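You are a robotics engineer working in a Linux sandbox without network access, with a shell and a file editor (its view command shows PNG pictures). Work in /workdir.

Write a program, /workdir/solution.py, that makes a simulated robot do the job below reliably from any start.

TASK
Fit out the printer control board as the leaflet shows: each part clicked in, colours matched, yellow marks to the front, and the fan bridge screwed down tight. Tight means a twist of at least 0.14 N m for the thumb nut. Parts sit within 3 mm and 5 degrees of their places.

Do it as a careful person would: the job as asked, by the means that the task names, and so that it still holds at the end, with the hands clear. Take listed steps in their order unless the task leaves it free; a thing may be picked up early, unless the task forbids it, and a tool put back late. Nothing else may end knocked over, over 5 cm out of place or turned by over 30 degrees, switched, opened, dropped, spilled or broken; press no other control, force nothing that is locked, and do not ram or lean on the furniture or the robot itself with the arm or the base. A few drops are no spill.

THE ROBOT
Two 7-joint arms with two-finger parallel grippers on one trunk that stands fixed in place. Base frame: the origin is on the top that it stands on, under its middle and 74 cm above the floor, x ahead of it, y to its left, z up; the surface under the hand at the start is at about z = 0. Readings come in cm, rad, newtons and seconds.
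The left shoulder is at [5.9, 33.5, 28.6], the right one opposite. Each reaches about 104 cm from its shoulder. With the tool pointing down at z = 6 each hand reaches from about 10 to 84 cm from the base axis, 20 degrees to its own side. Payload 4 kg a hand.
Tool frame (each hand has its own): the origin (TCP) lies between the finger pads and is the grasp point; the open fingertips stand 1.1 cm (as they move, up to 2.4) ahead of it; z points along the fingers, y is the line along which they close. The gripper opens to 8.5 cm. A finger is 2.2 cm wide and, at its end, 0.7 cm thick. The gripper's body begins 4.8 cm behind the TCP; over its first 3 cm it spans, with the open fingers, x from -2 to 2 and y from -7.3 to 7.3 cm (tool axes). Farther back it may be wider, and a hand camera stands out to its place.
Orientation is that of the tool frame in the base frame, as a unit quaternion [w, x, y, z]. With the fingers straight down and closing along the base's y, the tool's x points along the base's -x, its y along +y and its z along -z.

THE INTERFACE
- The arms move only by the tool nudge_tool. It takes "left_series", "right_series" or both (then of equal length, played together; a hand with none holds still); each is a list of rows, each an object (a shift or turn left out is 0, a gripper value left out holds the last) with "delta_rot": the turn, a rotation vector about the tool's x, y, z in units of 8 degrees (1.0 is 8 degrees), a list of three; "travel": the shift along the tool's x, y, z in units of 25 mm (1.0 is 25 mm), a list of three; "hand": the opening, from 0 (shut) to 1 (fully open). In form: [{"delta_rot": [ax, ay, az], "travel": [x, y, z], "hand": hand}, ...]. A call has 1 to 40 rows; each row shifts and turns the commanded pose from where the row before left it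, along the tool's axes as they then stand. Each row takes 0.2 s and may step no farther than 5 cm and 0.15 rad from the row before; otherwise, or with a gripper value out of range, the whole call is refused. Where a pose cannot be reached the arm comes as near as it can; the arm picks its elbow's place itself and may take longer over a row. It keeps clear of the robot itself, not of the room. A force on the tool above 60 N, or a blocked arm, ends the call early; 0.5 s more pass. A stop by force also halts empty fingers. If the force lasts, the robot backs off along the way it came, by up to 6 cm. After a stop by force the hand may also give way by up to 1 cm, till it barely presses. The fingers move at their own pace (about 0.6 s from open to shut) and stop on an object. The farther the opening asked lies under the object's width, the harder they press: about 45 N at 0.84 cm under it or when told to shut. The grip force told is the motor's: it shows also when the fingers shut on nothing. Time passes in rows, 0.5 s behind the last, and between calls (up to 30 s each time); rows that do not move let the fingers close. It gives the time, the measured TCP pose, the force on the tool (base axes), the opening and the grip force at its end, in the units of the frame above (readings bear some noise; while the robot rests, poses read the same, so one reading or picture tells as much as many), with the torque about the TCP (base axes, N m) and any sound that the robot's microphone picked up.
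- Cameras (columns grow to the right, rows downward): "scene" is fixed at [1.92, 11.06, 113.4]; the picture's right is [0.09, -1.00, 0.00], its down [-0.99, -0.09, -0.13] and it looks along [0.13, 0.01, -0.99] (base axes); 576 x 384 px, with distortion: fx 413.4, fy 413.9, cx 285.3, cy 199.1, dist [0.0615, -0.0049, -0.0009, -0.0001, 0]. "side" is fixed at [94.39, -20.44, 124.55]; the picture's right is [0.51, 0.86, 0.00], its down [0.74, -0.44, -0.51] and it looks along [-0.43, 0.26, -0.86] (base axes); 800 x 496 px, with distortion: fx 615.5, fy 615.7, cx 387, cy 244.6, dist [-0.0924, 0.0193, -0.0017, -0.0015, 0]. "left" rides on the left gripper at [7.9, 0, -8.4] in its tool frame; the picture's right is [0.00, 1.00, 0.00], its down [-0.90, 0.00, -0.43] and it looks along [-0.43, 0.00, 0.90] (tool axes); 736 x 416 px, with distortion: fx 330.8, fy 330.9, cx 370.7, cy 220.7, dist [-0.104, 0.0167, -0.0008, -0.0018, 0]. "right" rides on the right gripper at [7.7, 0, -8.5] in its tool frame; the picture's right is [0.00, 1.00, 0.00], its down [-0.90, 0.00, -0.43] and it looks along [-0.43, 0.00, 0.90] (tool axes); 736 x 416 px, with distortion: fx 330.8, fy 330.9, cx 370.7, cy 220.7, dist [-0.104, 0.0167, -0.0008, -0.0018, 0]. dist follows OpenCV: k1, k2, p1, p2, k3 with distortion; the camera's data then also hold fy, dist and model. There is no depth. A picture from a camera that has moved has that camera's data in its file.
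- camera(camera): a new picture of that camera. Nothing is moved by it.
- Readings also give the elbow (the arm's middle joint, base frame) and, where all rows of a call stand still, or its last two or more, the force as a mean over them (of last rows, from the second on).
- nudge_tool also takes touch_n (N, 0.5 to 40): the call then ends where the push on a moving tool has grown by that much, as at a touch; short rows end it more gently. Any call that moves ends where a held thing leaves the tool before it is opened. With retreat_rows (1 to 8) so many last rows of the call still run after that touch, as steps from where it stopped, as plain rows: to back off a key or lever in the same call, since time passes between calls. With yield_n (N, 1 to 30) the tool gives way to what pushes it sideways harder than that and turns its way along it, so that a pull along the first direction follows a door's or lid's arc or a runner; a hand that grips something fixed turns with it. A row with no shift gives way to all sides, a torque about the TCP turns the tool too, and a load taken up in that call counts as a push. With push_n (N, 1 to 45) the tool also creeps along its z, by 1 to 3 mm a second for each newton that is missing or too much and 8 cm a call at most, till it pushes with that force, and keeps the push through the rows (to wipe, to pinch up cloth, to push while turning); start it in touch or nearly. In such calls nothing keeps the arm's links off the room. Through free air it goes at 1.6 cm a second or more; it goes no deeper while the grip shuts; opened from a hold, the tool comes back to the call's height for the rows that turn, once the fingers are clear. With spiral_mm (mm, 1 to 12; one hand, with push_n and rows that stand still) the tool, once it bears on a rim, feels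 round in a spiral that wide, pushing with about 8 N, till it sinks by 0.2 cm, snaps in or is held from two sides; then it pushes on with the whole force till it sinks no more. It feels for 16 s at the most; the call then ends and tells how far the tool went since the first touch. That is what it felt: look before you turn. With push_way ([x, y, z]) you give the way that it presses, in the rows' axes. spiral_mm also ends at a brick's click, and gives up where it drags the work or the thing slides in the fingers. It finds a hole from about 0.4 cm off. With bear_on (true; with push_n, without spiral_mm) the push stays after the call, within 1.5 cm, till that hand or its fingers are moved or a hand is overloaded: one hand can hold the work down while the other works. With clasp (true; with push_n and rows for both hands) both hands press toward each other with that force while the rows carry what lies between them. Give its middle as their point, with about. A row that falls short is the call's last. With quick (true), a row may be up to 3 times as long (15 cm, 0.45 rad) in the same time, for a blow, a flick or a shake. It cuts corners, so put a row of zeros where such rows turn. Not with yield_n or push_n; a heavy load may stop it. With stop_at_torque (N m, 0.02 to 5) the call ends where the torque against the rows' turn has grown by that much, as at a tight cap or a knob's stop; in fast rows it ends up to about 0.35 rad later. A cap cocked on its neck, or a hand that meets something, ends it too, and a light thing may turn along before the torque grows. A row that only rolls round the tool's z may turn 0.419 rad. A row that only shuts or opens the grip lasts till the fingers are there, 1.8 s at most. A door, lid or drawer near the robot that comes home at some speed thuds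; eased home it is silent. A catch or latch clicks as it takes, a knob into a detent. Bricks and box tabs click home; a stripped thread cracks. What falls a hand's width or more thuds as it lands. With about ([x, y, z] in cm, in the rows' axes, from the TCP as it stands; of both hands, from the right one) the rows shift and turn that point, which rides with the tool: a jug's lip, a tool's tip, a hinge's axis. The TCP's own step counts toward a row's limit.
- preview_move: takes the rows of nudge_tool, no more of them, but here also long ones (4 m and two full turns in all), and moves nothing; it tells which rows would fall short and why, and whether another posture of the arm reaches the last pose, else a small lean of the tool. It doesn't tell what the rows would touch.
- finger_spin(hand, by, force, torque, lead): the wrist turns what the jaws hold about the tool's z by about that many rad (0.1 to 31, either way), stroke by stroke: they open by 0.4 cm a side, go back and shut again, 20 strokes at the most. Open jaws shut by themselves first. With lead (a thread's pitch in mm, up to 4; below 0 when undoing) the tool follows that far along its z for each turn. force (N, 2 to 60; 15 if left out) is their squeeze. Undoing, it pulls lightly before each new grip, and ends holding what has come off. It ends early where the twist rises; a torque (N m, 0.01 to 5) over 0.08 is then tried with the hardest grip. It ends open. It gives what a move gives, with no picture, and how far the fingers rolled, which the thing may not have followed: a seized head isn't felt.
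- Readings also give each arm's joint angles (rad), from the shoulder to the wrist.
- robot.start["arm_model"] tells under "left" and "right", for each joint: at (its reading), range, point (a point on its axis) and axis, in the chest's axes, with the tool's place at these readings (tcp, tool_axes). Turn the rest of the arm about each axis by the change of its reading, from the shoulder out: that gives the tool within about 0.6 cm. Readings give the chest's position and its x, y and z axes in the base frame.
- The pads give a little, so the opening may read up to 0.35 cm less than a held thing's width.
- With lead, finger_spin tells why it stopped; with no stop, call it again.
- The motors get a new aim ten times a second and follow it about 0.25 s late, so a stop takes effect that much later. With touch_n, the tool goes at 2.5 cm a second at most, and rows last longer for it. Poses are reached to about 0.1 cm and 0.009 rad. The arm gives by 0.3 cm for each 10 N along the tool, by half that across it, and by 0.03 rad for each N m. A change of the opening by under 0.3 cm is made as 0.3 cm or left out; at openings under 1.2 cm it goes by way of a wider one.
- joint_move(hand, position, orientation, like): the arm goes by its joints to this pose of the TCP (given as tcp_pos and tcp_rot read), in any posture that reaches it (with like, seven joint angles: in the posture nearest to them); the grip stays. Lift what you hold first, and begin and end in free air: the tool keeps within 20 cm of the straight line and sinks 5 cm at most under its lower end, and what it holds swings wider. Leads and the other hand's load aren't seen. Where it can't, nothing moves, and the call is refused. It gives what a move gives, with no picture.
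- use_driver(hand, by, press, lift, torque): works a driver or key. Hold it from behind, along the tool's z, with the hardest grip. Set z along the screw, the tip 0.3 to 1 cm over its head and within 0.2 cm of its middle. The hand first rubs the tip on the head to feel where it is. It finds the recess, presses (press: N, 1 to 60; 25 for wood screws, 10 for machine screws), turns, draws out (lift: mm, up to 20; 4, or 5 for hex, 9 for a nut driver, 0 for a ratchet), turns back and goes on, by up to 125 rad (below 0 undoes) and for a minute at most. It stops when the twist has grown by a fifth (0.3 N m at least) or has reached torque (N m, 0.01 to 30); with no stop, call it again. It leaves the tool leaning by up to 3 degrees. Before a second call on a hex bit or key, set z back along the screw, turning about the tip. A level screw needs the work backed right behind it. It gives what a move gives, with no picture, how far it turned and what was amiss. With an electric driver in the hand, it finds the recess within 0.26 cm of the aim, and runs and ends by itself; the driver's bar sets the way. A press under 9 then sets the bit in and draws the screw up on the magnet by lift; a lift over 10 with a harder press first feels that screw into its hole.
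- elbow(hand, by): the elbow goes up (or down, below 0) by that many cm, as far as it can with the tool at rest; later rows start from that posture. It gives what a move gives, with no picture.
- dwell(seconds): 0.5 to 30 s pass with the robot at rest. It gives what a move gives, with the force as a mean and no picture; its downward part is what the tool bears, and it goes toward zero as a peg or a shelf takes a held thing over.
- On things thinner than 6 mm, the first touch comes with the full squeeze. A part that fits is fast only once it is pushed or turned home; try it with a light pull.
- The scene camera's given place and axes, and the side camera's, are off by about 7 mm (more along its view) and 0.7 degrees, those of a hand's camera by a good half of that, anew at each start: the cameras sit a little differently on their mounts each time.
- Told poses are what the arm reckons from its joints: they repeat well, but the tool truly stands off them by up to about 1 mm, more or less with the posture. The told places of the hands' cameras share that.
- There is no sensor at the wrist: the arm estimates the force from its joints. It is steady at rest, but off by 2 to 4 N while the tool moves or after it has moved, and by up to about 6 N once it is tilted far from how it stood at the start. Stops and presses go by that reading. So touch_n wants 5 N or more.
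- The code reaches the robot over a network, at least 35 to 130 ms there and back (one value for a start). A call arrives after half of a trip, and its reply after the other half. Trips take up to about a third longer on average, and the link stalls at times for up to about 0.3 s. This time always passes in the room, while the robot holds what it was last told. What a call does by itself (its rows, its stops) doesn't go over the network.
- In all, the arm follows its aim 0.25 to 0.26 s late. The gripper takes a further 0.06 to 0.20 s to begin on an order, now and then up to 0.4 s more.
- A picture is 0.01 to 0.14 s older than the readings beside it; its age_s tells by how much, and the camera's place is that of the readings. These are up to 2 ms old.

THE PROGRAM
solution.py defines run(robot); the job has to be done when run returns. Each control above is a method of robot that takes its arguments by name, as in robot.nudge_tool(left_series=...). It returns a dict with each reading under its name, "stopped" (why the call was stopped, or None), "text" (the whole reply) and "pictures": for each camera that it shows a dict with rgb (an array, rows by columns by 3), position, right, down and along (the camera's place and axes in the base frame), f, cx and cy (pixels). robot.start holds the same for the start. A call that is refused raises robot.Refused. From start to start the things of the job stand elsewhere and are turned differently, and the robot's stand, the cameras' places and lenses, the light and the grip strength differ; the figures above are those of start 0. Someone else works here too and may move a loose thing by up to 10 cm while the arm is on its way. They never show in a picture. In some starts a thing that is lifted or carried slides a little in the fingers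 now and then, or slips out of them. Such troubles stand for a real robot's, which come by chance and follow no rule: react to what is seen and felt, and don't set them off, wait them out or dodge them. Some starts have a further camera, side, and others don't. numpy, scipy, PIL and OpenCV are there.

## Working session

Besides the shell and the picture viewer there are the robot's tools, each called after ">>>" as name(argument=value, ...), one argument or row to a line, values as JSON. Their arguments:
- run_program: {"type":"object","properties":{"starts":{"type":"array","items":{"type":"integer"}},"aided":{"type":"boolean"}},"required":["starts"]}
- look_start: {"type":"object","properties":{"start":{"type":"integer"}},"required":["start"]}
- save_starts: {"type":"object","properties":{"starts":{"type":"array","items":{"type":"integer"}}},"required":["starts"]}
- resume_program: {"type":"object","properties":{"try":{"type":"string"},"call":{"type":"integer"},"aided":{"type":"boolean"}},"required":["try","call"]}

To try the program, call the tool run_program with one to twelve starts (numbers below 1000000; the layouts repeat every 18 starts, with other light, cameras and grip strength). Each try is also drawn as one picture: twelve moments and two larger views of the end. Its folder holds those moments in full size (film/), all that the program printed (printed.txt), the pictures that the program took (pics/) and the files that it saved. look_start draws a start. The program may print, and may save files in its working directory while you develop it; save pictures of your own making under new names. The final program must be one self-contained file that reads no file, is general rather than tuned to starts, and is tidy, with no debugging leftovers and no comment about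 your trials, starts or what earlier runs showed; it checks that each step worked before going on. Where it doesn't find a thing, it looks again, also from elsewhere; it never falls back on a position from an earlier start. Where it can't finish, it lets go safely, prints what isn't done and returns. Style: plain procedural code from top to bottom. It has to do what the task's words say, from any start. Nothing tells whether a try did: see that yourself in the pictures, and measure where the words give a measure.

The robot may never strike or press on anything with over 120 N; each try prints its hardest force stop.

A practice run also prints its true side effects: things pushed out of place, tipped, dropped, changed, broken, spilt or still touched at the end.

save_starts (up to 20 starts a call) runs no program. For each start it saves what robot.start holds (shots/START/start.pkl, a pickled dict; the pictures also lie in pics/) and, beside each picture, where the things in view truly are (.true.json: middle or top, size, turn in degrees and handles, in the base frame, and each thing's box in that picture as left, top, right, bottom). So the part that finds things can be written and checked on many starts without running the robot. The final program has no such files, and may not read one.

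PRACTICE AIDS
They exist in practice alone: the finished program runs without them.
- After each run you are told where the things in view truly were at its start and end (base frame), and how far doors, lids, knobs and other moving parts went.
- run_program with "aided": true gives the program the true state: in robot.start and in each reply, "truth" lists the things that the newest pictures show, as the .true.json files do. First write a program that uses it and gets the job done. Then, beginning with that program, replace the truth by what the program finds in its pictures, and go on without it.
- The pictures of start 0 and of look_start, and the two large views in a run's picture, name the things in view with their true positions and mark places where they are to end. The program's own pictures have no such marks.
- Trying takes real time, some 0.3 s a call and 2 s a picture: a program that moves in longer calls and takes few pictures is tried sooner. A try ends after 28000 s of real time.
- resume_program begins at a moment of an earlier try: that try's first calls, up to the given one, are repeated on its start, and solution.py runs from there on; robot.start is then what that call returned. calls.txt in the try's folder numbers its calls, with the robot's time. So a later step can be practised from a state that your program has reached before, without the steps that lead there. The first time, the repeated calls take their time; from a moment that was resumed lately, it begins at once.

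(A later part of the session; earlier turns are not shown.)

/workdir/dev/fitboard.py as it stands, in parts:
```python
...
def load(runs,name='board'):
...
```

>>> run_program(
  starts=[182,183,184,185,186,187,188,189,190,191,192,193],
)

```text
start 182: the program ran to its end; ended at 1833 s after 1005 calls; force stops 0; side effects: none; picture: runs/031_start182/film.png
truly, at the start (base frame, cm): orange spacer middle [37.9, -24.3, 1.7], turned -50.0 degrees; orange spacer middle [14.2, 4.3, 1.7], turned -60.0 degrees; fan bridge middle [43.3, -14.0, 2.1], turned -90.0 degrees; purple stepper driver middle [25.0, 39.3, 0.7], turned 156.0 degrees; red stepper driver middle [21.3, 62.8, 0.7], turned 81.0 degrees; blue stepper driver middle [21.3, 25.8, 0.7], turned -153.0 degrees; white stepper driver middle [26.1, 31.3, 0.7], turned 20.0 degrees; processor module middle [45.7, 12.1, 0.7], turned 114.0 degrees; black relay middle [20.6, 6.1, 0.8], turned 157.0 degrees; red fuse middle [37.8, -18.1, 0.5], turned -86.0 degrees; blue fuse middle [22.7, 21.5, 0.2], turned 34.0 degrees; green terminal block middle [44.2, -1.2, 0.7], turned 90.0 degrees; orange terminal block middle [53.4, -14.3, 0.7], turned 147.0 degrees; thumb nut middle [18.7, -24.1, 0.7], turned 130.0 degrees; thumb nut middle [16.1, -5.4, 0.7], turned 65.0 degrees; leaflet middle [62.3, 11.9, 13.3], turned -90.0 degrees
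truly, at the end (base frame, cm): orange spacer middle [39.1, 4.8, 3.3], turned -22.0 degrees; orange spacer middle [39.1, 23.2, 3.3], turned -108.0 degrees; fan bridge middle [39.0, 13.9, 5.7], turned -90.0 degrees; purple stepper driver middle [39.1, 19.7, 3.0], turned -90.0 degrees; red stepper driver middle [39.1, 15.9, 3.0], turned -90.0 degrees; blue stepper driver middle [39.1, 12.1, 3.0], turned -90.0 degrees; white stepper driver middle [39.1, 8.3, 3.0], turned -90.0 degrees; processor module middle [33.2, 15.4, 2.4], turned -90.0 degrees; black relay middle [34.5, 11.0, 2.9], turned -90.0 degrees; red fuse middle [34.5, 21.2, 2.7], turned -90.0 degrees; blue fuse middle [30.9, 21.2, 2.7], turned 90.0 degrees; green terminal block middle [30.5, 10.6, 2.9], turned -90.0 degrees; orange terminal block middle [30.5, 6.2, 2.9], turned -90.0 degrees; thumb nut middle [39.1, 23.2, 6.0], turned -180.0 degrees; thumb nut middle [39.1, 4.8, 6.0], turned -2.0 degrees; leaflet middle [62.3, 11.9, 13.3], turned -90.0 degrees
All parts are fitted and both nuts are tight.

start 183: the program ran to its end; ended at 1617 s after 843 calls; force stops 0; side effects: none; picture: runs/031_start183/film.png
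truly, at the start (base frame, cm): orange spacer middle [31.8, -41.1, 2.3], turned -57.0 degrees; orange spacer middle [39.7, -21.8, 1.7], turned -37.0 degrees; fan bridge middle [49.0, -39.3, 1.0], turned 152.0 degrees; purple stepper driver middle [52.2, 20.4, 0.7], turned -5.0 degrees; red stepper driver middle [14.7, 35.0, 0.7], turned -9.0 degrees; blue stepper driver middle [33.4, 16.2, 0.7], turned -177.0 degrees; white stepper driver middle [30.0, 30.2, 0.7], turned -70.0 degrees; processor module middle [29.1, 22.0, 0.7], turned -73.0 degrees; black relay middle [11.6, 14.9, 0.8], turned 148.0 degrees; red fuse middle [21.2, -12.7, 0.2], turned 131.0 degrees; blue fuse middle [22.8, -16.1, 0.2], turned -48.0 degrees; green terminal block middle [44.7, -7.7, 0.7], turned 112.0 degrees; orange terminal block middle [43.7, -20.4, 0.7], turned 95.0 degrees; thumb nut middle [24.9, -7.7, 0.7], turned 99.0 degrees; thumb nut middle [43.4, -2.3, 0.8], turned -110.0 degrees; leaflet middle [61.4, -5.1, 13.3], turned -94.0 degrees
truly, at the end (base frame, cm): orange spacer middle [39.1, -15.2, 3.3], turned 32.0 degrees; orange spacer middle [39.1, 3.2, 3.3], turned 9.0 degrees; fan bridge middle [39.1, -5.9, 5.7], turned -90.0 degrees; purple stepper driver middle [39.1, -0.3, 3.0], turned -90.0 degrees; red stepper driver middle [39.1, -4.1, 3.0], turned -90.0 degrees; blue stepper driver middle [39.1, -7.9, 3.0], turned -90.0 degrees; white stepper driver middle [39.1, -11.7, 3.0], turned -90.0 degrees; processor module middle [33.1, -4.6, 2.5], turned -89.0 degrees; black relay middle [34.5, -9.0, 2.9], turned -90.0 degrees; red fuse middle [34.5, 1.2, 2.7], turned 90.0 degrees; blue fuse middle [30.9, 1.2, 2.7], turned 90.0 degrees; green terminal block middle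 [30.5, -9.4, 2.9], turned -90.0 degrees; orange terminal block middle [30.5, -13.8, 2.9], turned -90.0 degrees; thumb nut middle [39.1, 3.2, 6.0], turned 71.0 degrees; thumb nut middle [39.1, -15.2, 6.0], turned -135.0 degrees; bridge rest middle [43.6, -36.5, 0.7], turned -106.0 degrees
All parts are fitted and both nuts are tight.

start 184: the program ran to its end; ended at 1978 s after 1018 calls; force stops 0; side effects: none; picture: runs/031_start184/film.png
truly, at the start (base frame, cm): orange spacer middle [41.0, -23.0, 1.7], turned -71.0 degrees; orange spacer middle [26.8, -9.9, 2.3], turned 105.0 degrees; fan bridge middle [40.3, -6.6, 2.1], turned -80.0 degrees; purple stepper driver middle [14.5, 28.9, 0.7], turned -88.0 degrees; red stepper driver middle [19.3, 46.5, 0.7], turned 111.0 degrees; blue stepper driver middle [25.6, 31.9, 0.7], turned -141.0 degrees; white stepper driver middle [15.8, 17.9, 0.7], turned -81.0 degrees; processor module middle [22.3, 38.6, 0.7], turned -124.0 degrees; black relay middle [40.7, 25.7, 0.8], turned 39.0 degrees; red fuse middle [18.9, 13.9, 0.2], turned 100.0 degrees; blue fuse middle [43.2, 9.1, 0.2], turned -8.0 degrees; green terminal block middle [42.2, 16.4, 0.7], turned -125.0 degrees; orange terminal block middle [31.3, -1.7, 1.3], turned 23.0 degrees; thumb nut middle [15.1, -21.7, 0.7], turned -16.0 degrees; thumb nut middle [14.8, -3.2, 0.7], turned -80.0 degrees; bridge rest middle [40.3, -6.6, 0.7], turned -80.0 degrees
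truly, at the end (base frame, cm): orange spacer middle [34.1, 28.2, 3.3], turned -25.0 degrees; orange spacer middle [34.1, 9.8, 3.3], turned 109.0 degrees; fan bridge middle [34.0, 19.1, 5.7], turned -90.0 degrees; purple stepper driver middle [34.1, 24.7, 3.0], turned -90.0 degrees; red stepper driver middle [34.1, 20.9, 3.0], turned -90.0 degrees; blue stepper driver middle [34.1, 17.1, 3.0], turned -90.0 degrees; white stepper driver middle [34.1, 13.3, 3.0], turned -90.0 degrees; processor module middle [28.2, 20.4, 2.4], turned -90.0 degrees; black relay middle [29.5, 16.0, 2.9], turned -90.0 degrees; red fuse middle [29.5, 26.2, 2.7], turned 90.0 degrees; blue fuse middle [25.9, 26.2, 2.7], turned 90.0 degrees; green terminal block middle [25.5, 15.6, 2.9], turned -90.0 degrees; orange terminal block middle [25.5, 11.2, 2.9], turned -90.0 degrees; thumb nut middle [34.1, 28.2, 6.0], turned 47.0 degrees; thumb nut middle [34.1, 9.8, 6.0], turned -57.0 degrees; leaflet middle [56.3, 10.4, 13.3], turned -88.0 degrees
All parts are fitted and both nuts are tight.

start 185: the program ran to its end; ended at 1690 s after 836 calls; force stops 0; side effects: none; picture: runs/031_start185/film.png
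truly, at the start (base frame, cm): orange spacer middle [28.1, -36.4, 1.7], turned -147.0 degrees; orange spacer middle [41.2, -41.5, 1.7], turned -133.0 degrees; fan bridge middle [49.7, -34.9, 1.6], turned 178.0 degrees; purple stepper driver middle [42.4, 24.3, 0.7], turned -143.0 degrees; red stepper driver middle [26.4, 26.1, 0.7], turned 19.0 degrees; blue stepper driver middle [17.0, 15.6, 0.7], turned 131.0 degrees; white stepper driver middle [46.2, 3.6, 0.7], turned -141.0 degrees; processor module middle [44.7, 30.6, 0.7], turned -79.0 degrees; black relay middle [15.2, 44.3, 0.8], turned -98.0 degrees; red fuse middle [47.5, -12.3, 0.2], turned -125.0 degrees; blue fuse middle [43.3, 13.0, 0.6], turned -90.0 degrees; green terminal block middle [32.8, -28.1, 1.3], turned 142.0 degrees; orange terminal block middle [24.6, 3.8, 0.7], turned 138.0 degrees; thumb nut middle [24.0, -37.9, 0.7], turned -179.0 degrees; thumb nut middle [20.2, -4.5, 0.7], turned 14.0 degrees; bridge rest middle [44.2, -27.6, 0.7], turned -101.0 degrees
truly, at the end (base frame, cm): orange spacer middle [39.1, -5.2, 3.3], turned -151.0 degrees; orange spacer middle [39.1, 13.2, 3.3], turned -43.0 degrees; fan bridge middle [39.1, 4.1, 5.7], turned -90.0 degrees; purple stepper driver middle [39.1, 9.7, 3.0], turned -90.0 degrees; red stepper driver middle [39.1, 5.9, 3.0], turned -90.0 degrees; blue stepper driver middle [39.1, 2.1, 3.0], turned -90.0 degrees; white stepper driver middle [39.1, -1.7, 3.0], turned -90.0 degrees; processor module middle [33.2, 5.4, 2.4], turned -90.0 degrees; black relay middle [34.5, 1.0, 2.9], turned -90.0 degrees; red fuse middle [34.5, 11.2, 2.7], turned 90.0 degrees; blue fuse middle [30.9, 11.2, 2.7], turned 90.0 degrees; green terminal block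 middle [30.5, 0.6, 2.9], turned -90.0 degrees; orange terminal block middle [30.5, -3.8, 2.9], turned -90.0 degrees; thumb nut middle [39.1, -5.2, 6.0], turned 117.0 degrees; thumb nut middle [39.1, 13.2, 6.0], turned 2.0 degrees; leaflet middle [60.1, 2.6, 13.3], turned -89.0 degrees
All parts are fitted and both nuts are tight.

start 186: the program ran to its end; ended at 1637 s after 815 calls; force stops 0; side effects: none; picture: runs/031_start186/film.png
truly, at the start (base frame, cm): orange spacer middle [19.9, -11.0, 1.7], turned -157.0 degrees; orange spacer middle [14.7, -29.4, 1.7], turned -127.0 degrees; fan bridge middle [49.0, -21.2, 0.7], turned -143.0 degrees; purple stepper driver middle [14.5, 18.9, 0.7], turned 115.0 degrees; red stepper driver middle [50.6, 38.4, 0.7], turned -37.0 degrees; blue stepper driver middle [28.0, 36.2, 0.7], turned 138.0 degrees; white stepper driver middle [26.7, 19.3, 0.7], turned 6.0 degrees; processor module middle [38.5, 31.8, 0.7], turned 75.0 degrees; black relay middle [27.4, 30.5, 0.8], turned -85.0 degrees; red fuse middle [17.3, 8.9, 0.2], turned 168.0 degrees; blue fuse middle [34.4, -27.7, 0.2], turned 16.0 degrees; green terminal block middle [42.7, -2.0, 0.7], turned -136.0 degrees; orange terminal block middle [12.0, -3.2, 0.7], turned -128.0 degrees; thumb nut middle [33.9, 1.7, 1.2], turned 80.0 degrees; thumb nut middle [45.2, 12.5, 0.7], turned 162.0 degrees; leaflet middle [59.1, 12.6, 13.3], turned -91.0 degrees
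truly, at the end (base frame, cm): orange spacer middle [39.1, 23.2, 3.3], turned -158.0 degrees; orange spacer middle [39.1, 4.8, 3.3], turned 36.0 degrees; fan bridge middle [39.1, 14.0, 5.7], turned -90.0 degrees; purple stepper driver middle [39.1, 19.7, 3.0], turned -90.0 degrees; red stepper driver middle [39.1, 15.9, 3.0], turned -90.0 degrees; blue stepper driver middle [39.1, 12.1, 3.0], turned -90.0 degrees; white stepper driver middle [39.1, 8.3, 3.0], turned -90.0 degrees; processor module middle [33.2, 15.4, 2.4], turned -90.0 degrees; black relay middle [34.5, 11.0, 2.9], turned -90.0 degrees; red fuse middle [34.5, 21.2, 2.7], turned 89.0 degrees; blue fuse middle [30.9, 21.2, 2.7], turned 90.0 degrees; green terminal block middle [30.5, 10.6, 2.9], turned -90.0 degrees; orange terminal block middle [30.5, 6.2, 2.9], turned -90.0 degrees; thumb nut middle [39.1, 4.8, 6.0], turned 46.0 degrees; thumb nut middle [39.1, 23.2, 6.0], turned 136.0 degrees; bridge rest middle [42.7, -13.6, 0.7], turned -92.0 degrees
All parts are fitted and both nuts are tight.

start 187: the program ran to its end; ended at 1738 s after 873 calls; force stops 0; side effects: none; picture: runs/031_start187/film.png
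truly, at the start (base frame, cm): orange spacer middle [44.4, -12.3, 1.7], turned 93.0 degrees; orange spacer middle [49.1, -19.0, 1.7], turned -167.0 degrees; fan bridge middle [46.3, -32.9, 1.7], turned -93.0 degrees; purple stepper driver middle [35.7, 26.7, 0.7], turned 116.0 degrees; red stepper driver middle [41.4, 29.3, 0.7], turned -54.0 degrees; blue stepper driver middle [40.9, 35.3, 0.7], turned -173.0 degrees; white stepper driver middle [17.3, 19.0, 0.7], turned -113.0 degrees; processor module middle [17.7, 28.3, 0.7], turned 10.0 degrees; black relay middle [28.3, 37.7, 0.8], turned 126.0 degrees; red fuse middle [25.7, 9.4, 0.2], turned -39.0 degrees; blue fuse middle [20.9, -8.5, 0.2], turned -100.0 degrees; green terminal block middle [39.3, -12.5, 0.7], turned 63.0 degrees; orange terminal block middle [36.2, -28.8, 1.3], turned 135.0 degrees; thumb nut middle [13.8, -18.3, 0.7], turned 169.0 degrees; thumb nut middle [20.2, -4.1, 0.7], turned -86.0 degrees; leaflet middle [58.1, 12.5, 13.3], turned -92.0 degrees
truly, at the end (base frame, cm): orange spacer middle [39.1, -5.2, 3.3], turned 93.0 degrees; orange spacer middle [39.1, 13.2, 3.3], turned -120.0 degrees; fan bridge middle [39.1, 4.1, 5.7], turned -90.0 degrees; purple stepper driver middle [39.1, 9.7, 3.0], turned -90.0 degrees; red stepper driver middle [39.1, 5.9, 3.0], turned -90.0 degrees; blue stepper driver middle [39.1, 2.1, 3.0], turned -90.0 degrees; white stepper driver middle [39.1, -1.7, 3.0], turned -90.0 degrees; processor module middle [33.2, 5.4, 2.5], turned -91.0 degrees; black relay middle [34.5, 1.0, 2.9], turned -90.0 degrees; red fuse middle [34.5, 11.2, 2.7], turned 90.0 degrees; blue fuse middle [30.9, 11.2, 2.7], turned 91.0 degrees; green terminal block middle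 [30.5, 0.6, 2.9], turned -90.0 degrees; orange terminal block middle [30.5, -3.8, 2.9], turned -90.0 degrees; thumb nut middle [39.1, 13.2, 6.0], turned -170.0 degrees; thumb nut middle [39.1, -5.2, 6.0], turned -58.0 degrees; leaflet middle [58.1, 12.5, 13.3], turned -92.0 degrees
All parts are fitted and both nuts are tight.

start 188: the program ran to its end; ended at 1619 s after 830 calls; force stops 0; side effects: none; picture: runs/031_start188/film.png
truly, at the start (base frame, cm): orange spacer middle [21.5, -2.6, 1.7], turned -66.0 degrees; orange spacer middle [20.2, -15.9, 1.7], turned 28.0 degrees; fan bridge middle [56.9, -28.4, 0.7], turned 98.0 degrees; purple stepper driver middle [30.2, 26.5, 0.7], turned 94.0 degrees; red stepper driver middle [36.0, 41.5, 0.7], turned 105.0 degrees; blue stepper driver middle [32.3, 21.8, 0.7], turned 94.0 degrees; white stepper driver middle [46.1, 29.4, 0.7], turned 157.0 degrees; processor module middle [24.1, 17.5, 0.7], turned 18.0 degrees; black relay middle [11.3, 9.4, 0.8], turned -77.0 degrees; red fuse middle [36.0, -18.9, 0.8], turned 56.0 degrees; blue fuse middle [42.9, 8.2, 0.9], turned 69.0 degrees; green terminal block middle [24.7, -11.3, 0.7], turned -179.0 degrees; orange terminal block middle [27.9, -18.6, 1.3], turned 130.0 degrees; thumb nut middle [21.5, 1.5, 0.7], turned 73.0 degrees; thumb nut middle [30.3, -26.6, 1.3], turned 176.0 degrees; leaflet middle [63.8, 5.5, 13.3], turned -89.0 degrees
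truly, at the end (base frame, cm): orange spacer middle [39.1, 13.2, 3.3], turned -22.0 degrees; orange spacer middle [39.1, -5.2, 3.3], turned 72.0 degrees; fan bridge middle [39.1, 3.9, 5.7], turned 90.0 degrees; purple stepper driver middle [39.1, 9.7, 3.0], turned -90.0 degrees; red stepper driver middle [39.1, 5.9, 3.0], turned -90.0 degrees; blue stepper driver middle [39.1, 2.1, 3.0], turned -90.0 degrees; white stepper driver middle [39.1, -1.7, 3.0], turned -90.0 degrees; processor module middle [33.2, 5.4, 2.4], turned -90.0 degrees; black relay middle [34.5, 1.0, 2.9], turned -90.0 degrees; red fuse middle [34.5, 11.2, 2.7], turned 90.0 degrees; blue fuse middle [30.9, 11.2, 2.7], turned 90.0 degrees; green terminal block middle [30.5, 0.6, 2.9], turned -90.0 degrees; orange terminal block middle [30.5, -3.8, 2.9], turned -90.0 degrees; thumb nut middle [39.1, -5.2, 6.0], turned 0.0 degrees; thumb nut middle [39.1, 13.2, 6.0], turned -163.0 degrees; leaflet middle [63.8, 5.5, 13.3], turned -89.0 degrees
All parts are fitted and both nuts are tight.

start 189: the program ran to its end; ended at 1660 s after 775 calls; force stops 0; side effects: none; picture: runs/031_start189/film.png
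truly, at the start (base frame, cm): orange spacer middle [20.7, -9.6, 1.7], turned 118.0 degrees; orange spacer middle [30.8, -32.5, 2.3], turned 5.0 degrees; fan bridge middle [48.4, -23.1, 1.5], turned 91.0 degrees; purple stepper driver middle [22.2, 18.3, 0.7], turned 142.0 degrees; red stepper driver middle [46.8, 0.9, 0.7], turned 10.0 degrees; blue stepper driver middle [19.4, 40.9, 0.7], turned 85.0 degrees; white stepper driver middle [42.8, 21.7, 0.7], turned -164.0 degrees; processor module middle [36.1, 39.3, 0.7], turned -24.0 degrees; black relay middle [41.1, 36.8, 0.8], turned 138.0 degrees; red fuse middle [23.2, 4.7, 0.2], turned 123.0 degrees; blue fuse middle [27.3, 8.6, 0.6], turned 90.0 degrees; green terminal block middle [28.4, -10.6, 0.7], turned 116.0 degrees; orange terminal block middle [13.7, -12.5, 0.7], turned -114.0 degrees; thumb nut middle [16.0, 5.7, 0.7], turned 49.0 degrees; thumb nut middle [16.5, -17.9, 0.7], turned 173.0 degrees; bridge rest middle [44.4, -18.1, 0.7], turned -93.0 degrees
truly, at the end (base frame, cm): orange spacer middle [39.1, 13.3, 3.3], turned 116.0 degrees; orange spacer middle [39.1, -5.2, 3.3], turned 61.0 degrees; fan bridge middle [39.1, 4.0, 5.7], turned 90.0 degrees; purple stepper driver middle [39.1, 9.7, 3.0], turned -90.0 degrees; red stepper driver middle [39.1, 5.9, 3.0], turned -90.0 degrees; blue stepper driver middle [39.1, 2.1, 3.0], turned -90.0 degrees; white stepper driver middle [39.1, -1.7, 3.0], turned -90.0 degrees; processor module middle [33.2, 5.4, 2.4], turned -90.0 degrees; black relay middle [34.5, 1.0, 2.9], turned -90.0 degrees; red fuse middle [34.5, 11.2, 2.7], turned 90.0 degrees; blue fuse middle [30.9, 11.2, 2.7], turned -92.0 degrees; green terminal block middle [30.5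, 0.6, 2.9], turned -90.0 degrees; orange terminal block middle [30.5, -3.8, 2.9], turned -90.0 degrees; thumb nut middle [39.1, -5.2, 6.0], turned -156.0 degrees; thumb nut middle [39.1, 13.2, 6.0], turned -161.0 degrees; bridge rest middle [44.4, -18.1, 0.7], turned -93.0 degrees
All parts are fitted and both nuts are tight.

start 190: the program ran to its end; ended at 1772 s after 940 calls; force stops 0; side effects: none; picture: runs/031_start190/film.png
truly, at the start (base frame, cm): orange spacer middle [32.5, -41.0, 1.7], turned -131.0 degrees; orange spacer middle [26.7, -31.4, 2.3], turned -100.0 degrees; fan bridge middle [47.0, -33.2, 2.0], turned 60.0 degrees; purple stepper driver middle [34.9, 30.1, 0.7], turned 66.0 degrees; red stepper driver middle [29.8, 28.1, 0.7], turned -11.0 degrees; blue stepper driver middle [33.1, 43.4, 0.7], turned -67.0 degrees; white stepper driver middle [19.6, 12.8, 0.7], turned -40.0 degrees; processor module middle [54.8, 30.7, 0.7], turned 94.0 degrees; black relay middle [28.1, 49.4, 0.8], turned 105.0 degrees; red fuse middle [22.8, 6.3, 0.2], turned -25.0 degrees; blue fuse middle [43.7, -10.5, 0.2], turned 80.0 degrees; green terminal block middle [16.0, 4.2, 0.7], turned -147.0 degrees; orange terminal block middle [46.1, 1.4, 0.7], turned -41.0 degrees; thumb nut middle [37.8, -8.4, 1.0], turned -133.0 degrees; thumb nut middle [19.8, -13.1, 0.7], turned 160.0 degrees; bridge rest middle [43.8, -25.2, 0.7], turned -81.0 degrees
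truly, at the end (base frame, cm): orange spacer middle [39.1, 13.2, 3.3], turned 4.0 degrees; orange spacer middle [39.1, -5.2, 3.3], turned -55.0 degrees; fan bridge middle [39.1, 4.0, 5.7], turned 90.0 degrees; purple stepper driver middle [39.1, 9.7, 3.0], turned -90.0 degrees; red stepper driver middle [39.1, 5.9, 3.0], turned -90.0 degrees; blue stepper driver middle [39.1, 2.1, 3.0], turned -89.0 degrees; white stepper driver middle [39.1, -1.7, 3.0], turned -90.0 degrees; processor module middle [33.2, 5.4, 2.4], turned -90.0 degrees; black relay middle [34.5, 1.0, 2.9], turned -90.0 degrees; red fuse middle [34.5, 11.2, 2.7], turned 90.0 degrees; blue fuse middle [30.9, 11.2, 2.7], turned -90.0 degrees; green terminal block middle [30.5, 0.6, 2.9], turned -91.0 degrees; orange terminal block middle [30.5, -3.8, 2.9], turned -90.0 degrees; thumb nut middle [39.1, -5.2, 6.0], turned -93.0 degrees; thumb nut middle [39.1, 13.2, 6.0], turned -178.0 degrees; leaflet middle [61.1, 2.1, 13.3], turned -87.0 degrees
All parts are fitted and both nuts are tight.

start 191: the program ran to its end; ended at 1660 s after 822 calls; force stops 0; side effects: none; picture: runs/031_start191/film.png
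truly, at the start (base frame, cm): orange spacer middle [36.4, -21.9, 1.7], turned 24.0 degrees; orange spacer middle [38.0, -40.3, 1.7], turned -15.0 degrees; fan bridge middle [43.5, -34.5, 2.1], turned -93.0 degrees; purple stepper driver middle [33.9, 10.5, 0.7], turned -71.0 degrees; red stepper driver middle [23.1, 17.8, 0.7], turned -74.0 degrees; blue stepper driver middle [29.1, 24.5, 0.7], turned 164.0 degrees; white stepper driver middle [45.0, 6.1, 0.7], turned 159.0 degrees; processor module middle [20.3, -1.7, 0.7], turned 15.0 degrees; black relay middle [46.8, -1.2, 0.8], turned 14.0 degrees; red fuse middle [44.3, -18.6, 0.2], turned 87.0 degrees; blue fuse middle [32.3, -39.8, 0.8], turned 38.0 degrees; green terminal block middle [33.3, -53.6, 0.7], turned -130.0 degrees; orange terminal block middle [23.1, -9.2, 0.7], turned 6.0 degrees; thumb nut middle [51.4, -32.5, 0.7], turned -118.0 degrees; thumb nut middle [21.3, -20.7, 0.7], turned -10.0 degrees; leaflet middle [60.7, -5.3, 13.3], turned -87.0 degrees
truly, at the end (base frame, cm): orange spacer middle [39.1, -15.2, 3.3], turned 24.0 degrees; orange spacer middle [39.1, 3.2, 3.3], turned 73.0 degrees; fan bridge middle [39.1, -5.9, 5.7], turned -90.0 degrees; purple stepper driver middle [39.1, -0.3, 3.0], turned -90.0 degrees; red stepper driver middle [39.1, -4.1, 3.0], turned -90.0 degrees; blue stepper driver middle [39.1, -7.9, 3.0], turned -90.0 degrees; white stepper driver middle [39.1, -11.7, 3.0], turned -90.0 degrees; processor module middle [33.1, -4.6, 2.4], turned -90.0 degrees; black relay middle [34.5, -9.0, 2.9], turned -90.0 degrees; red fuse middle [34.5, 1.2, 2.7], turned 90.0 degrees; blue fuse middle [30.9, 1.2, 2.7], turned 90.0 degrees; green terminal block middle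 [30.5, -9.4, 2.9], turned -90.0 degrees; orange terminal block middle [30.5, -13.8, 2.9], turned -90.0 degrees; thumb nut middle [39.1, -15.2, 6.0], turned -90.0 degrees; thumb nut middle [39.1, 3.2, 6.0], turned 13.0 degrees; bridge rest middle [43.5, -34.5, 0.7], turned -93.0 degrees
All parts are fitted and both nuts are tight.

start 192: the program ran to its end; ended at 1706 s after 857 calls; force stops 0; side effects: none; picture: runs/031_start192/film.png
truly, at the start (base frame, cm): orange spacer middle [15.3, 8.2, 1.7], turned -108.0 degrees; orange spacer middle [15.2, -17.4, 1.7], turned 44.0 degrees; fan bridge middle [40.7, -19.5, 1.6], turned 162.0 degrees; purple stepper driver middle [46.0, 47.9, 0.7], turned -98.0 degrees; red stepper driver middle [20.8, 49.5, 0.7], turned 152.0 degrees; blue stepper driver middle [24.0, 41.5, 0.7], turned -146.0 degrees; white stepper driver middle [11.3, 18.0, 0.7], turned -97.0 degrees; processor module middle [13.1, 26.4, 0.7], turned 20.0 degrees; black relay middle [34.2, 35.2, 0.8], turned 159.0 degrees; red fuse middle [41.8, 10.3, 0.2], turned 78.0 degrees; blue fuse middle [20.3, 31.2, 0.2], turned -81.0 degrees; green terminal block middle [26.9, -3.9, 1.3], turned 49.0 degrees; orange terminal block middle [31.3, 6.7, 1.3], turned 117.0 degrees; thumb nut middle [41.4, 5.1, 0.7], turned -171.0 degrees; thumb nut middle [55.2, -7.4, 0.7], turned 141.0 degrees; bridge rest middle [37.3, -9.0, 0.7], turned -92.0 degrees
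truly, at the end (base frame, cm): orange spacer middle [34.1, 28.2, 3.3], turned -64.0 degrees; orange spacer middle [34.1, 9.8, 3.3], turned 88.0 degrees; fan bridge middle [34.2, 19.0, 5.7], turned -90.0 degrees; purple stepper driver middle [34.1, 24.7, 3.0], turned -90.0 degrees; red stepper driver middle [34.1, 20.9, 3.0], turned -90.0 degrees; blue stepper driver middle [34.1, 17.1, 3.0], turned -90.0 degrees; white stepper driver middle [34.1, 13.3, 3.0], turned -90.0 degrees; processor module middle [28.2, 20.4, 2.4], turned -90.0 degrees; black relay middle [29.5, 16.0, 2.9], turned -90.0 degrees; red fuse middle [29.5, 26.2, 2.7], turned 90.0 degrees; blue fuse middle [25.9, 26.3, 2.7], turned 90.0 degrees; green terminal block middle [25.5, 15.6, 2.9], turned -90.0 degrees; orange terminal block middle [25.5, 11.2, 2.9], turned -90.0 degrees; thumb nut middle [34.1, 9.8, 6.0], turned -179.0 degrees; thumb nut middle [34.1, 28.2, 6.0], turned 166.0 degrees; leaflet middle [57.0, 22.6, 13.3], turned -91.0 degrees
All parts are fitted and both nuts are tight.

start 193: the program ran to its end; ended at 1937 s after 973 calls; force stops 0; side effects: none; picture: runs/031_start193/film.png
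truly, at the start (base frame, cm): orange spacer middle [12.9, -15.6, 2.3], turned 7.0 degrees; orange spacer middle [1.9, -11.7, 1.7], turned -143.0 degrees; fan bridge middle [34.5, 6.6, 1.5], turned 77.0 degrees; purple stepper driver middle [15.3, 41.1, 0.7], turned 119.0 degrees; red stepper driver middle [10.6, 11.2, 0.7], turned -160.0 degrees; blue stepper driver middle [7.9, 41.4, 0.7], turned 165.0 degrees; white stepper driver middle [29.6, 49.8, 0.7], turned -130.0 degrees; processor module middle [23.9, 40.5, 0.7], turned -29.0 degrees; black relay middle [14.0, 27.6, 0.8], turned 78.0 degrees; red fuse middle [28.6, -25.7, 0.2], turned 55.0 degrees; blue fuse middle [17.7, 20.6, 0.8], turned -91.0 degrees; green terminal block middle [42.5, -5.7, 0.7], turned 174.0 degrees; orange terminal block middle [26.0, 3.8, 0.8], turned 152.0 degrees; thumb nut middle [30.7, -20.0, 0.7], turned -103.0 degrees; thumb nut middle [3.1, -15.6, 0.7], turned 171.0 degrees; bridge rest middle [33.3, -9.0, 0.7], turned -90.0 degrees
truly, at the end (base frame, cm): orange spacer middle [29.1, 9.8, 3.3], turned 54.0 degrees; orange spacer middle [29.1, 28.2, 3.3], turned 128.0 degrees; fan bridge middle [29.1, 19.0, 5.7], turned 90.0 degrees; purple stepper driver middle [29.1, 24.7, 3.0], turned -90.0 degrees; red stepper driver middle [29.1, 20.9, 3.0], turned -90.0 degrees; blue stepper driver middle [29.1, 17.1, 3.0], turned -90.0 degrees; white stepper driver middle [29.1, 13.3, 3.0], turned -90.0 degrees; processor module middle [23.2, 20.4, 2.4], turned -90.0 degrees; black relay middle [24.5, 16.0, 2.9], turned -90.0 degrees; red fuse middle [24.5, 26.3, 2.7], turned 90.0 degrees; blue fuse middle [20.9, 26.2, 2.7], turned -90.0 degrees; green terminal block middle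 [20.5, 15.6, 2.9], turned -90.0 degrees; orange terminal block middle [20.5, 11.2, 2.9], turned -90.0 degrees; thumb nut middle [29.1, 28.2, 6.0], turned -174.0 degrees; thumb nut middle [29.1, 9.8, 6.0], turned -170.0 degrees; bridge rest middle [33.3, -9.0, 0.7], turned -90.0 degrees
All parts are fitted and both nuts are tight.
```

View /workdir/runs/031_start184/film.png

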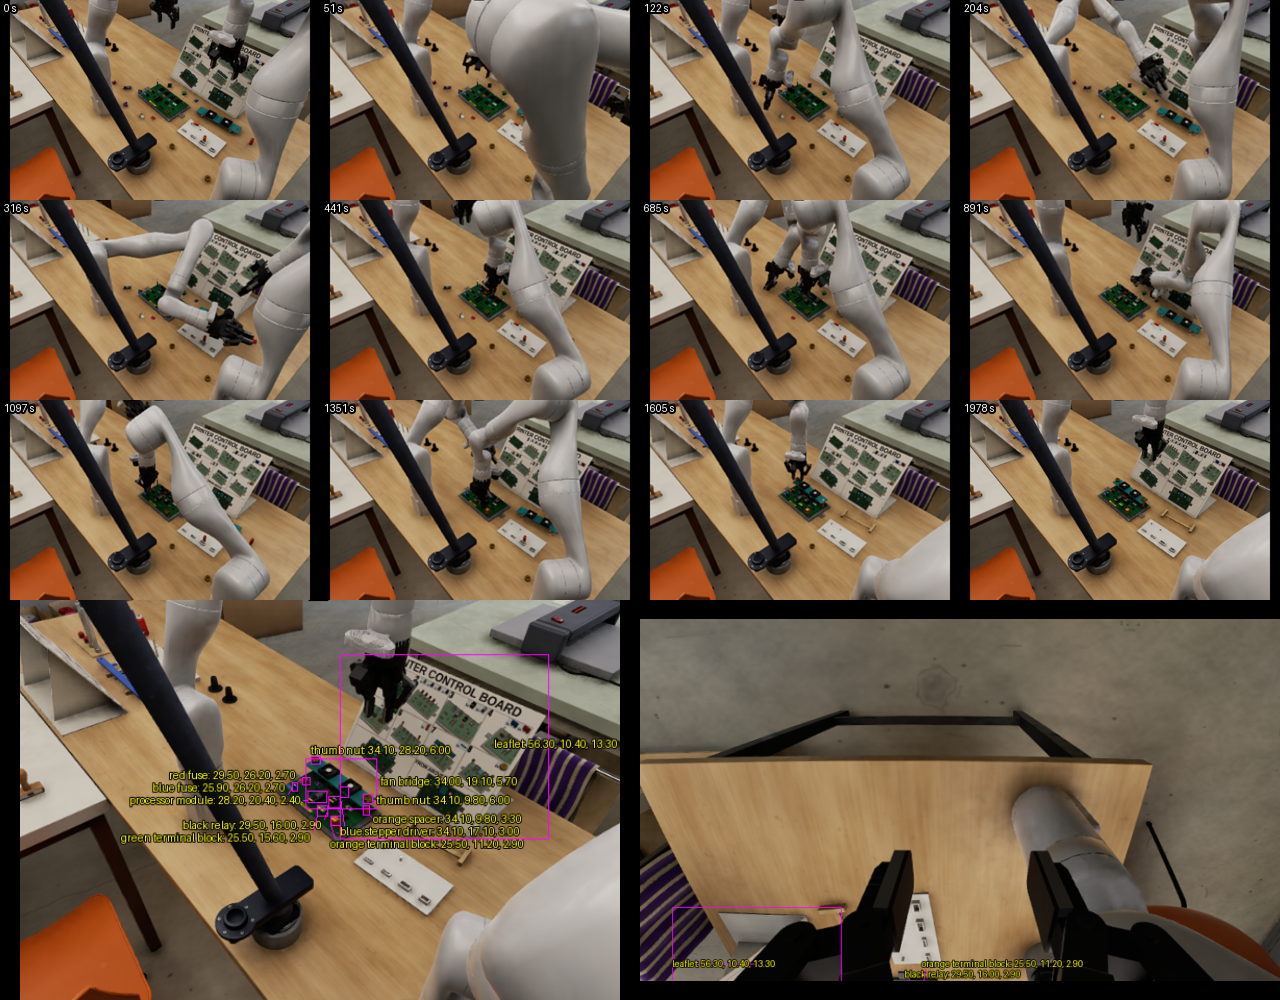

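```bash
cd /workdir/runs/031_start184; ls; head -5 calls.txt; cut -d' ' -f4- calls.txt | sort | uniq -c; ls pics | head -5; ls pics | wc -l; ls film; cat pics/$(ls pics | grep json | sed -n 30p)
```

```text
calls.txt
film
film.png
pics
printed.txt
solution.py
1 0.6 s preview_move
2 6.6 s nudge_tool
3 6.7 s camera
4 7.0 s preview_move
5 9.2 s nudge_tool
    160 camera
     12 dwell
      8 finger_spin
    624 nudge_tool
    214 preview_move
000_left.json
000_left.png
000_right.json
000_right.png
000_scene.json
328
00_0s.png
01_51s.png
02_122s.png
03_204s.png
04_316s.png
05_441s.png
06_685s.png
07_891s.png
08_1097s.png
09_1351s.png
10_1605s.png
11_1978s.png
{"position": [26.43, -25.82, 19.43], "right": [-1.0, -0.0009, -0.0066], "down": [-0.0021, 0.9832, 0.1826], "along": [0.0063, 0.1826, -0.9831], "f": 330.8, "cx": 370.7, "cy": 220.7, "fy": 330.9, "dist": [-0.104, 0.0167, -0.0008, -0.0018, 0], "model": "radial", "age_s": 0.025}
```

```bash
cd /workdir/runs; ls 031_start184/pics | sed -n 9,16p; cat > /tmp/slips.py <<'E'
import json,glob,sys,os,numpy as np
for d in sorted(glob.glob('/workdir/runs/%s_start*'%sys.argv[1])):
    calls=[l.split() for l in open(d+'/calls.txt')]
    cams=[k for k,c in enumerate(calls) if c[3]=='camera']
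    pics=sorted(f for f in glob.glob(d+'/pics/*.json') if not os.path.basename(f).startswith('000'))
    assert len(pics)==len(cams),(len(pics),len(cams))
    D=[]
    for f in pics:
        j=json.load(open(f)); p,a=np.array(j['position']),np.array(j['along']); t=-p[2]/a[2]; D.append((t,p+t*a,os.path.basename(f)))
    ev=[]
    for n,(t,q,f) in enumerate(D):
        if n>16 and min(abs(t-28),abs(t-35),abs(t-42))<0.25 and not min(abs(D[n-1][0]-x) for x in (28,35,42))<0.25:
            between=[c[3] for c in calls[cams[n-1]+1:cams[n]]]
            ev.append((float(calls[cams[n]][1]),f[:-5],round(t,1),q[:2].round().tolist(),'prev dist %.1f'%D[n-1][0],'DWELL' if 'dwell' in between else ''))
    print(d[-8:],'dwells',sum(c[3]=='dwell' for c in calls),'spins',sum(c[3]=='finger_spin' for c in calls),'joint',sum(c[3]=='joint_move' for c in calls))
    for e in ev: print('    ',e)
E
python3 /tmp/slips.py 031; echo ------ check on batch with logs; python3 /tmp/slips.py 030 | head -40; grep -c SLIPPED 030_start*/log.txt
```

```text
004_left.json
004_left.png
007_left.json
007_left.png
011_left.json
011_left.png
014_left.json
014_left.png
start182 dwells 12 spins 8 joint 20
     (196.6, '116_left', np.float64(28.1), [33.0, 23.0], 'prev dist 17.6', '')
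     (324.2, '222_left', np.float64(28.0), [37.0, 21.0], 'prev dist 17.4', '')
     (1282.2, '904_right', np.float64(28.0), [34.0, -21.0], 'prev dist 16.7', '')
start183 dwells 7 spins 8 joint 10
start184 dwells 12 spins 8 joint 0
start185 dwells 9 spins 8 joint 18
start186 dwells 9 spins 8 joint 17
     (163.4, '106_right', np.float64(27.9), [35.0, 35.0], 'prev dist 29.9', '')
start187 dwells 10 spins 8 joint 25
start188 dwells 6 spins 8 joint 5
start189 dwells 8 spins 9 joint 5
start190 dwells 14 spins 8 joint 7
     (533.1, '391_left', np.float64(28.0), [39.0, 29.0], 'prev dist 16.4', 'DWELL')
     (679.3, '487_right', np.float64(28.0), [26.0, 23.0], 'prev dist 16.5', '')
start191 dwells 10 spins 8 joint 9
start192 dwells 8 spins 8 joint 11
     (239.3, '170_right', np.float64(28.0), [41.0, 21.0], 'prev dist 30.0', '')
     (466.6, '336_left', np.float64(28.0), [31.0, 29.0], 'prev dist 16.7', '')
start193 dwells 7 spins 9 joint 19
     (178.3, '102_right', np.float64(42.2), [54.0, -32.0], 'prev dist 21.0', '')
------ check on batch with logs
start164 dwells 6 spins 8 joint 5
     (318.9, '225_right', np.float64(27.8), [34.0, 38.0], 'prev dist 30.1', '')
     (515.6, '356_right', np.float64(28.0), [40.0, 3.0], 'prev dist 22.3', '')
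     (1145.3, '751_left', np.float64(28.1), [19.0, -15.0], 'prev dist 16.7', '')
start165 dwells 10 spins 8 joint 7
     (833.4, '543_left', np.float64(41.8), [0.0, 9.0], 'prev dist 16.4', '')
start166 dwells 10 spins 8 joint 13
     (660.6, '215_left', np.float64(27.9), [32.0, 26.0], 'prev dist 18.2', '')
     (1213.8, '572_left', np.float64(27.9), [17.0, 11.0], 'prev dist 16.4', '')
     (1571.7, '849_left', np.float64(28.0), [30.0, 14.0], 'prev dist 21.1', '')
     (1653.5, '903_left', np.float64(28.1), [26.0, 6.0], 'prev dist 17.6', '')
start167 dwells 6 spins 11 joint 14
start168 dwells 8 spins 8 joint 17
start169 dwells 6 spins 8 joint 0
start172 dwells 8 spins 8 joint 0
start174 dwells 9 spins 8 joint 0
     (239.6, '171_right', np.float64(27.8), [41.0, 21.0], 'prev dist 29.8', '')
start175 dwells 6 spins 9 joint 8
     (184.3, '102_right', np.float64(41.9), [28.0, -58.0], 'prev dist 20.7', '')
     (1790.3, '965_left', np.float64(42.0), [38.0, 16.0], 'prev dist 20.8', '')
start176 dwells 13 spins 8 joint 10
     (911.9, '623_left', np.float64(28.0), [49.0, 11.0], 'prev dist 39.7', '')
start179 dwells 7 spins 8 joint 12
start181 dwells 2 spins 0 joint 4
     (170.2, '106_left', np.float64(28.2), [45.0, -19.0], 'prev dist 30.0', '')
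     (673.1, '433_left', np.float64(28.0), [21.0, 31.0], 'prev dist 18.0', '')
     (770.5, '474_left', np.float64(41.9), [38.0, 16.0], 'prev dist 20.5', '')
     (903.3, '539_left', np.float64(42.2), [38.0, 16.0], 'prev dist 26.4', '')
     (1020.1, '597_left', np.float64(42.0), [38.0, 16.0], 'prev dist 20.3', '')
     (1253.6, '706_left', np.float64(42.0), [38.0, 16.0], 'prev dist 20.3', '')
     (1457.2, '808_left', np.float64(42.0), [38.0, 16.0], 'prev dist 26.5', '')
030_start164/log.txt:2
030_start165/log.txt:0
030_start166/log.txt:4
030_start167/log.txt:0
030_start168/log.txt:0
030_start169/log.txt:0
030_start172/log.txt:0
030_start174/log.txt:0
030_start175/log.txt:0
030_start176/log.txt:0
030_start179/log.txt:0
030_start181/log.txt:1
```

```bash
cd /workdir/runs; python3 - <<'E'
import cv2,glob,os,numpy as np
rows=[]
for s,n in ((182,'116_left'),(182,'222_left'),(182,'904_right'),(190,'391_left'),(190,'487_right'),(192,'336_left')):
    P=sorted(glob.glob('031_start%d/pics/*.png'%s),key=lambda f:int(os.path.basename(f).split('_')[0]))
    k=[os.path.basename(p)[:-4] for p in P].index(n)
    ims=[]
    for p in (P[k-1],P[k],P[k+2]):
        im=cv2.resize(cv2.imread(p),(490,277),interpolation=cv2.INTER_AREA)[::-1,::-1].copy(); cv2.putText(im,'%d %s'%(s,os.path.basename(p)),(4,16),0,.5,(0,255,255),1); ims.append(im)
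    rows.append(np.hstack(ims))
cv2.imwrite('/tmp/slips031.png',np.vstack(rows))
E
cmp /workdir/solution.py 031_start184/solution.py && echo "solution.py is the one that ran"
```

```text
solution.py is the one that ran
```

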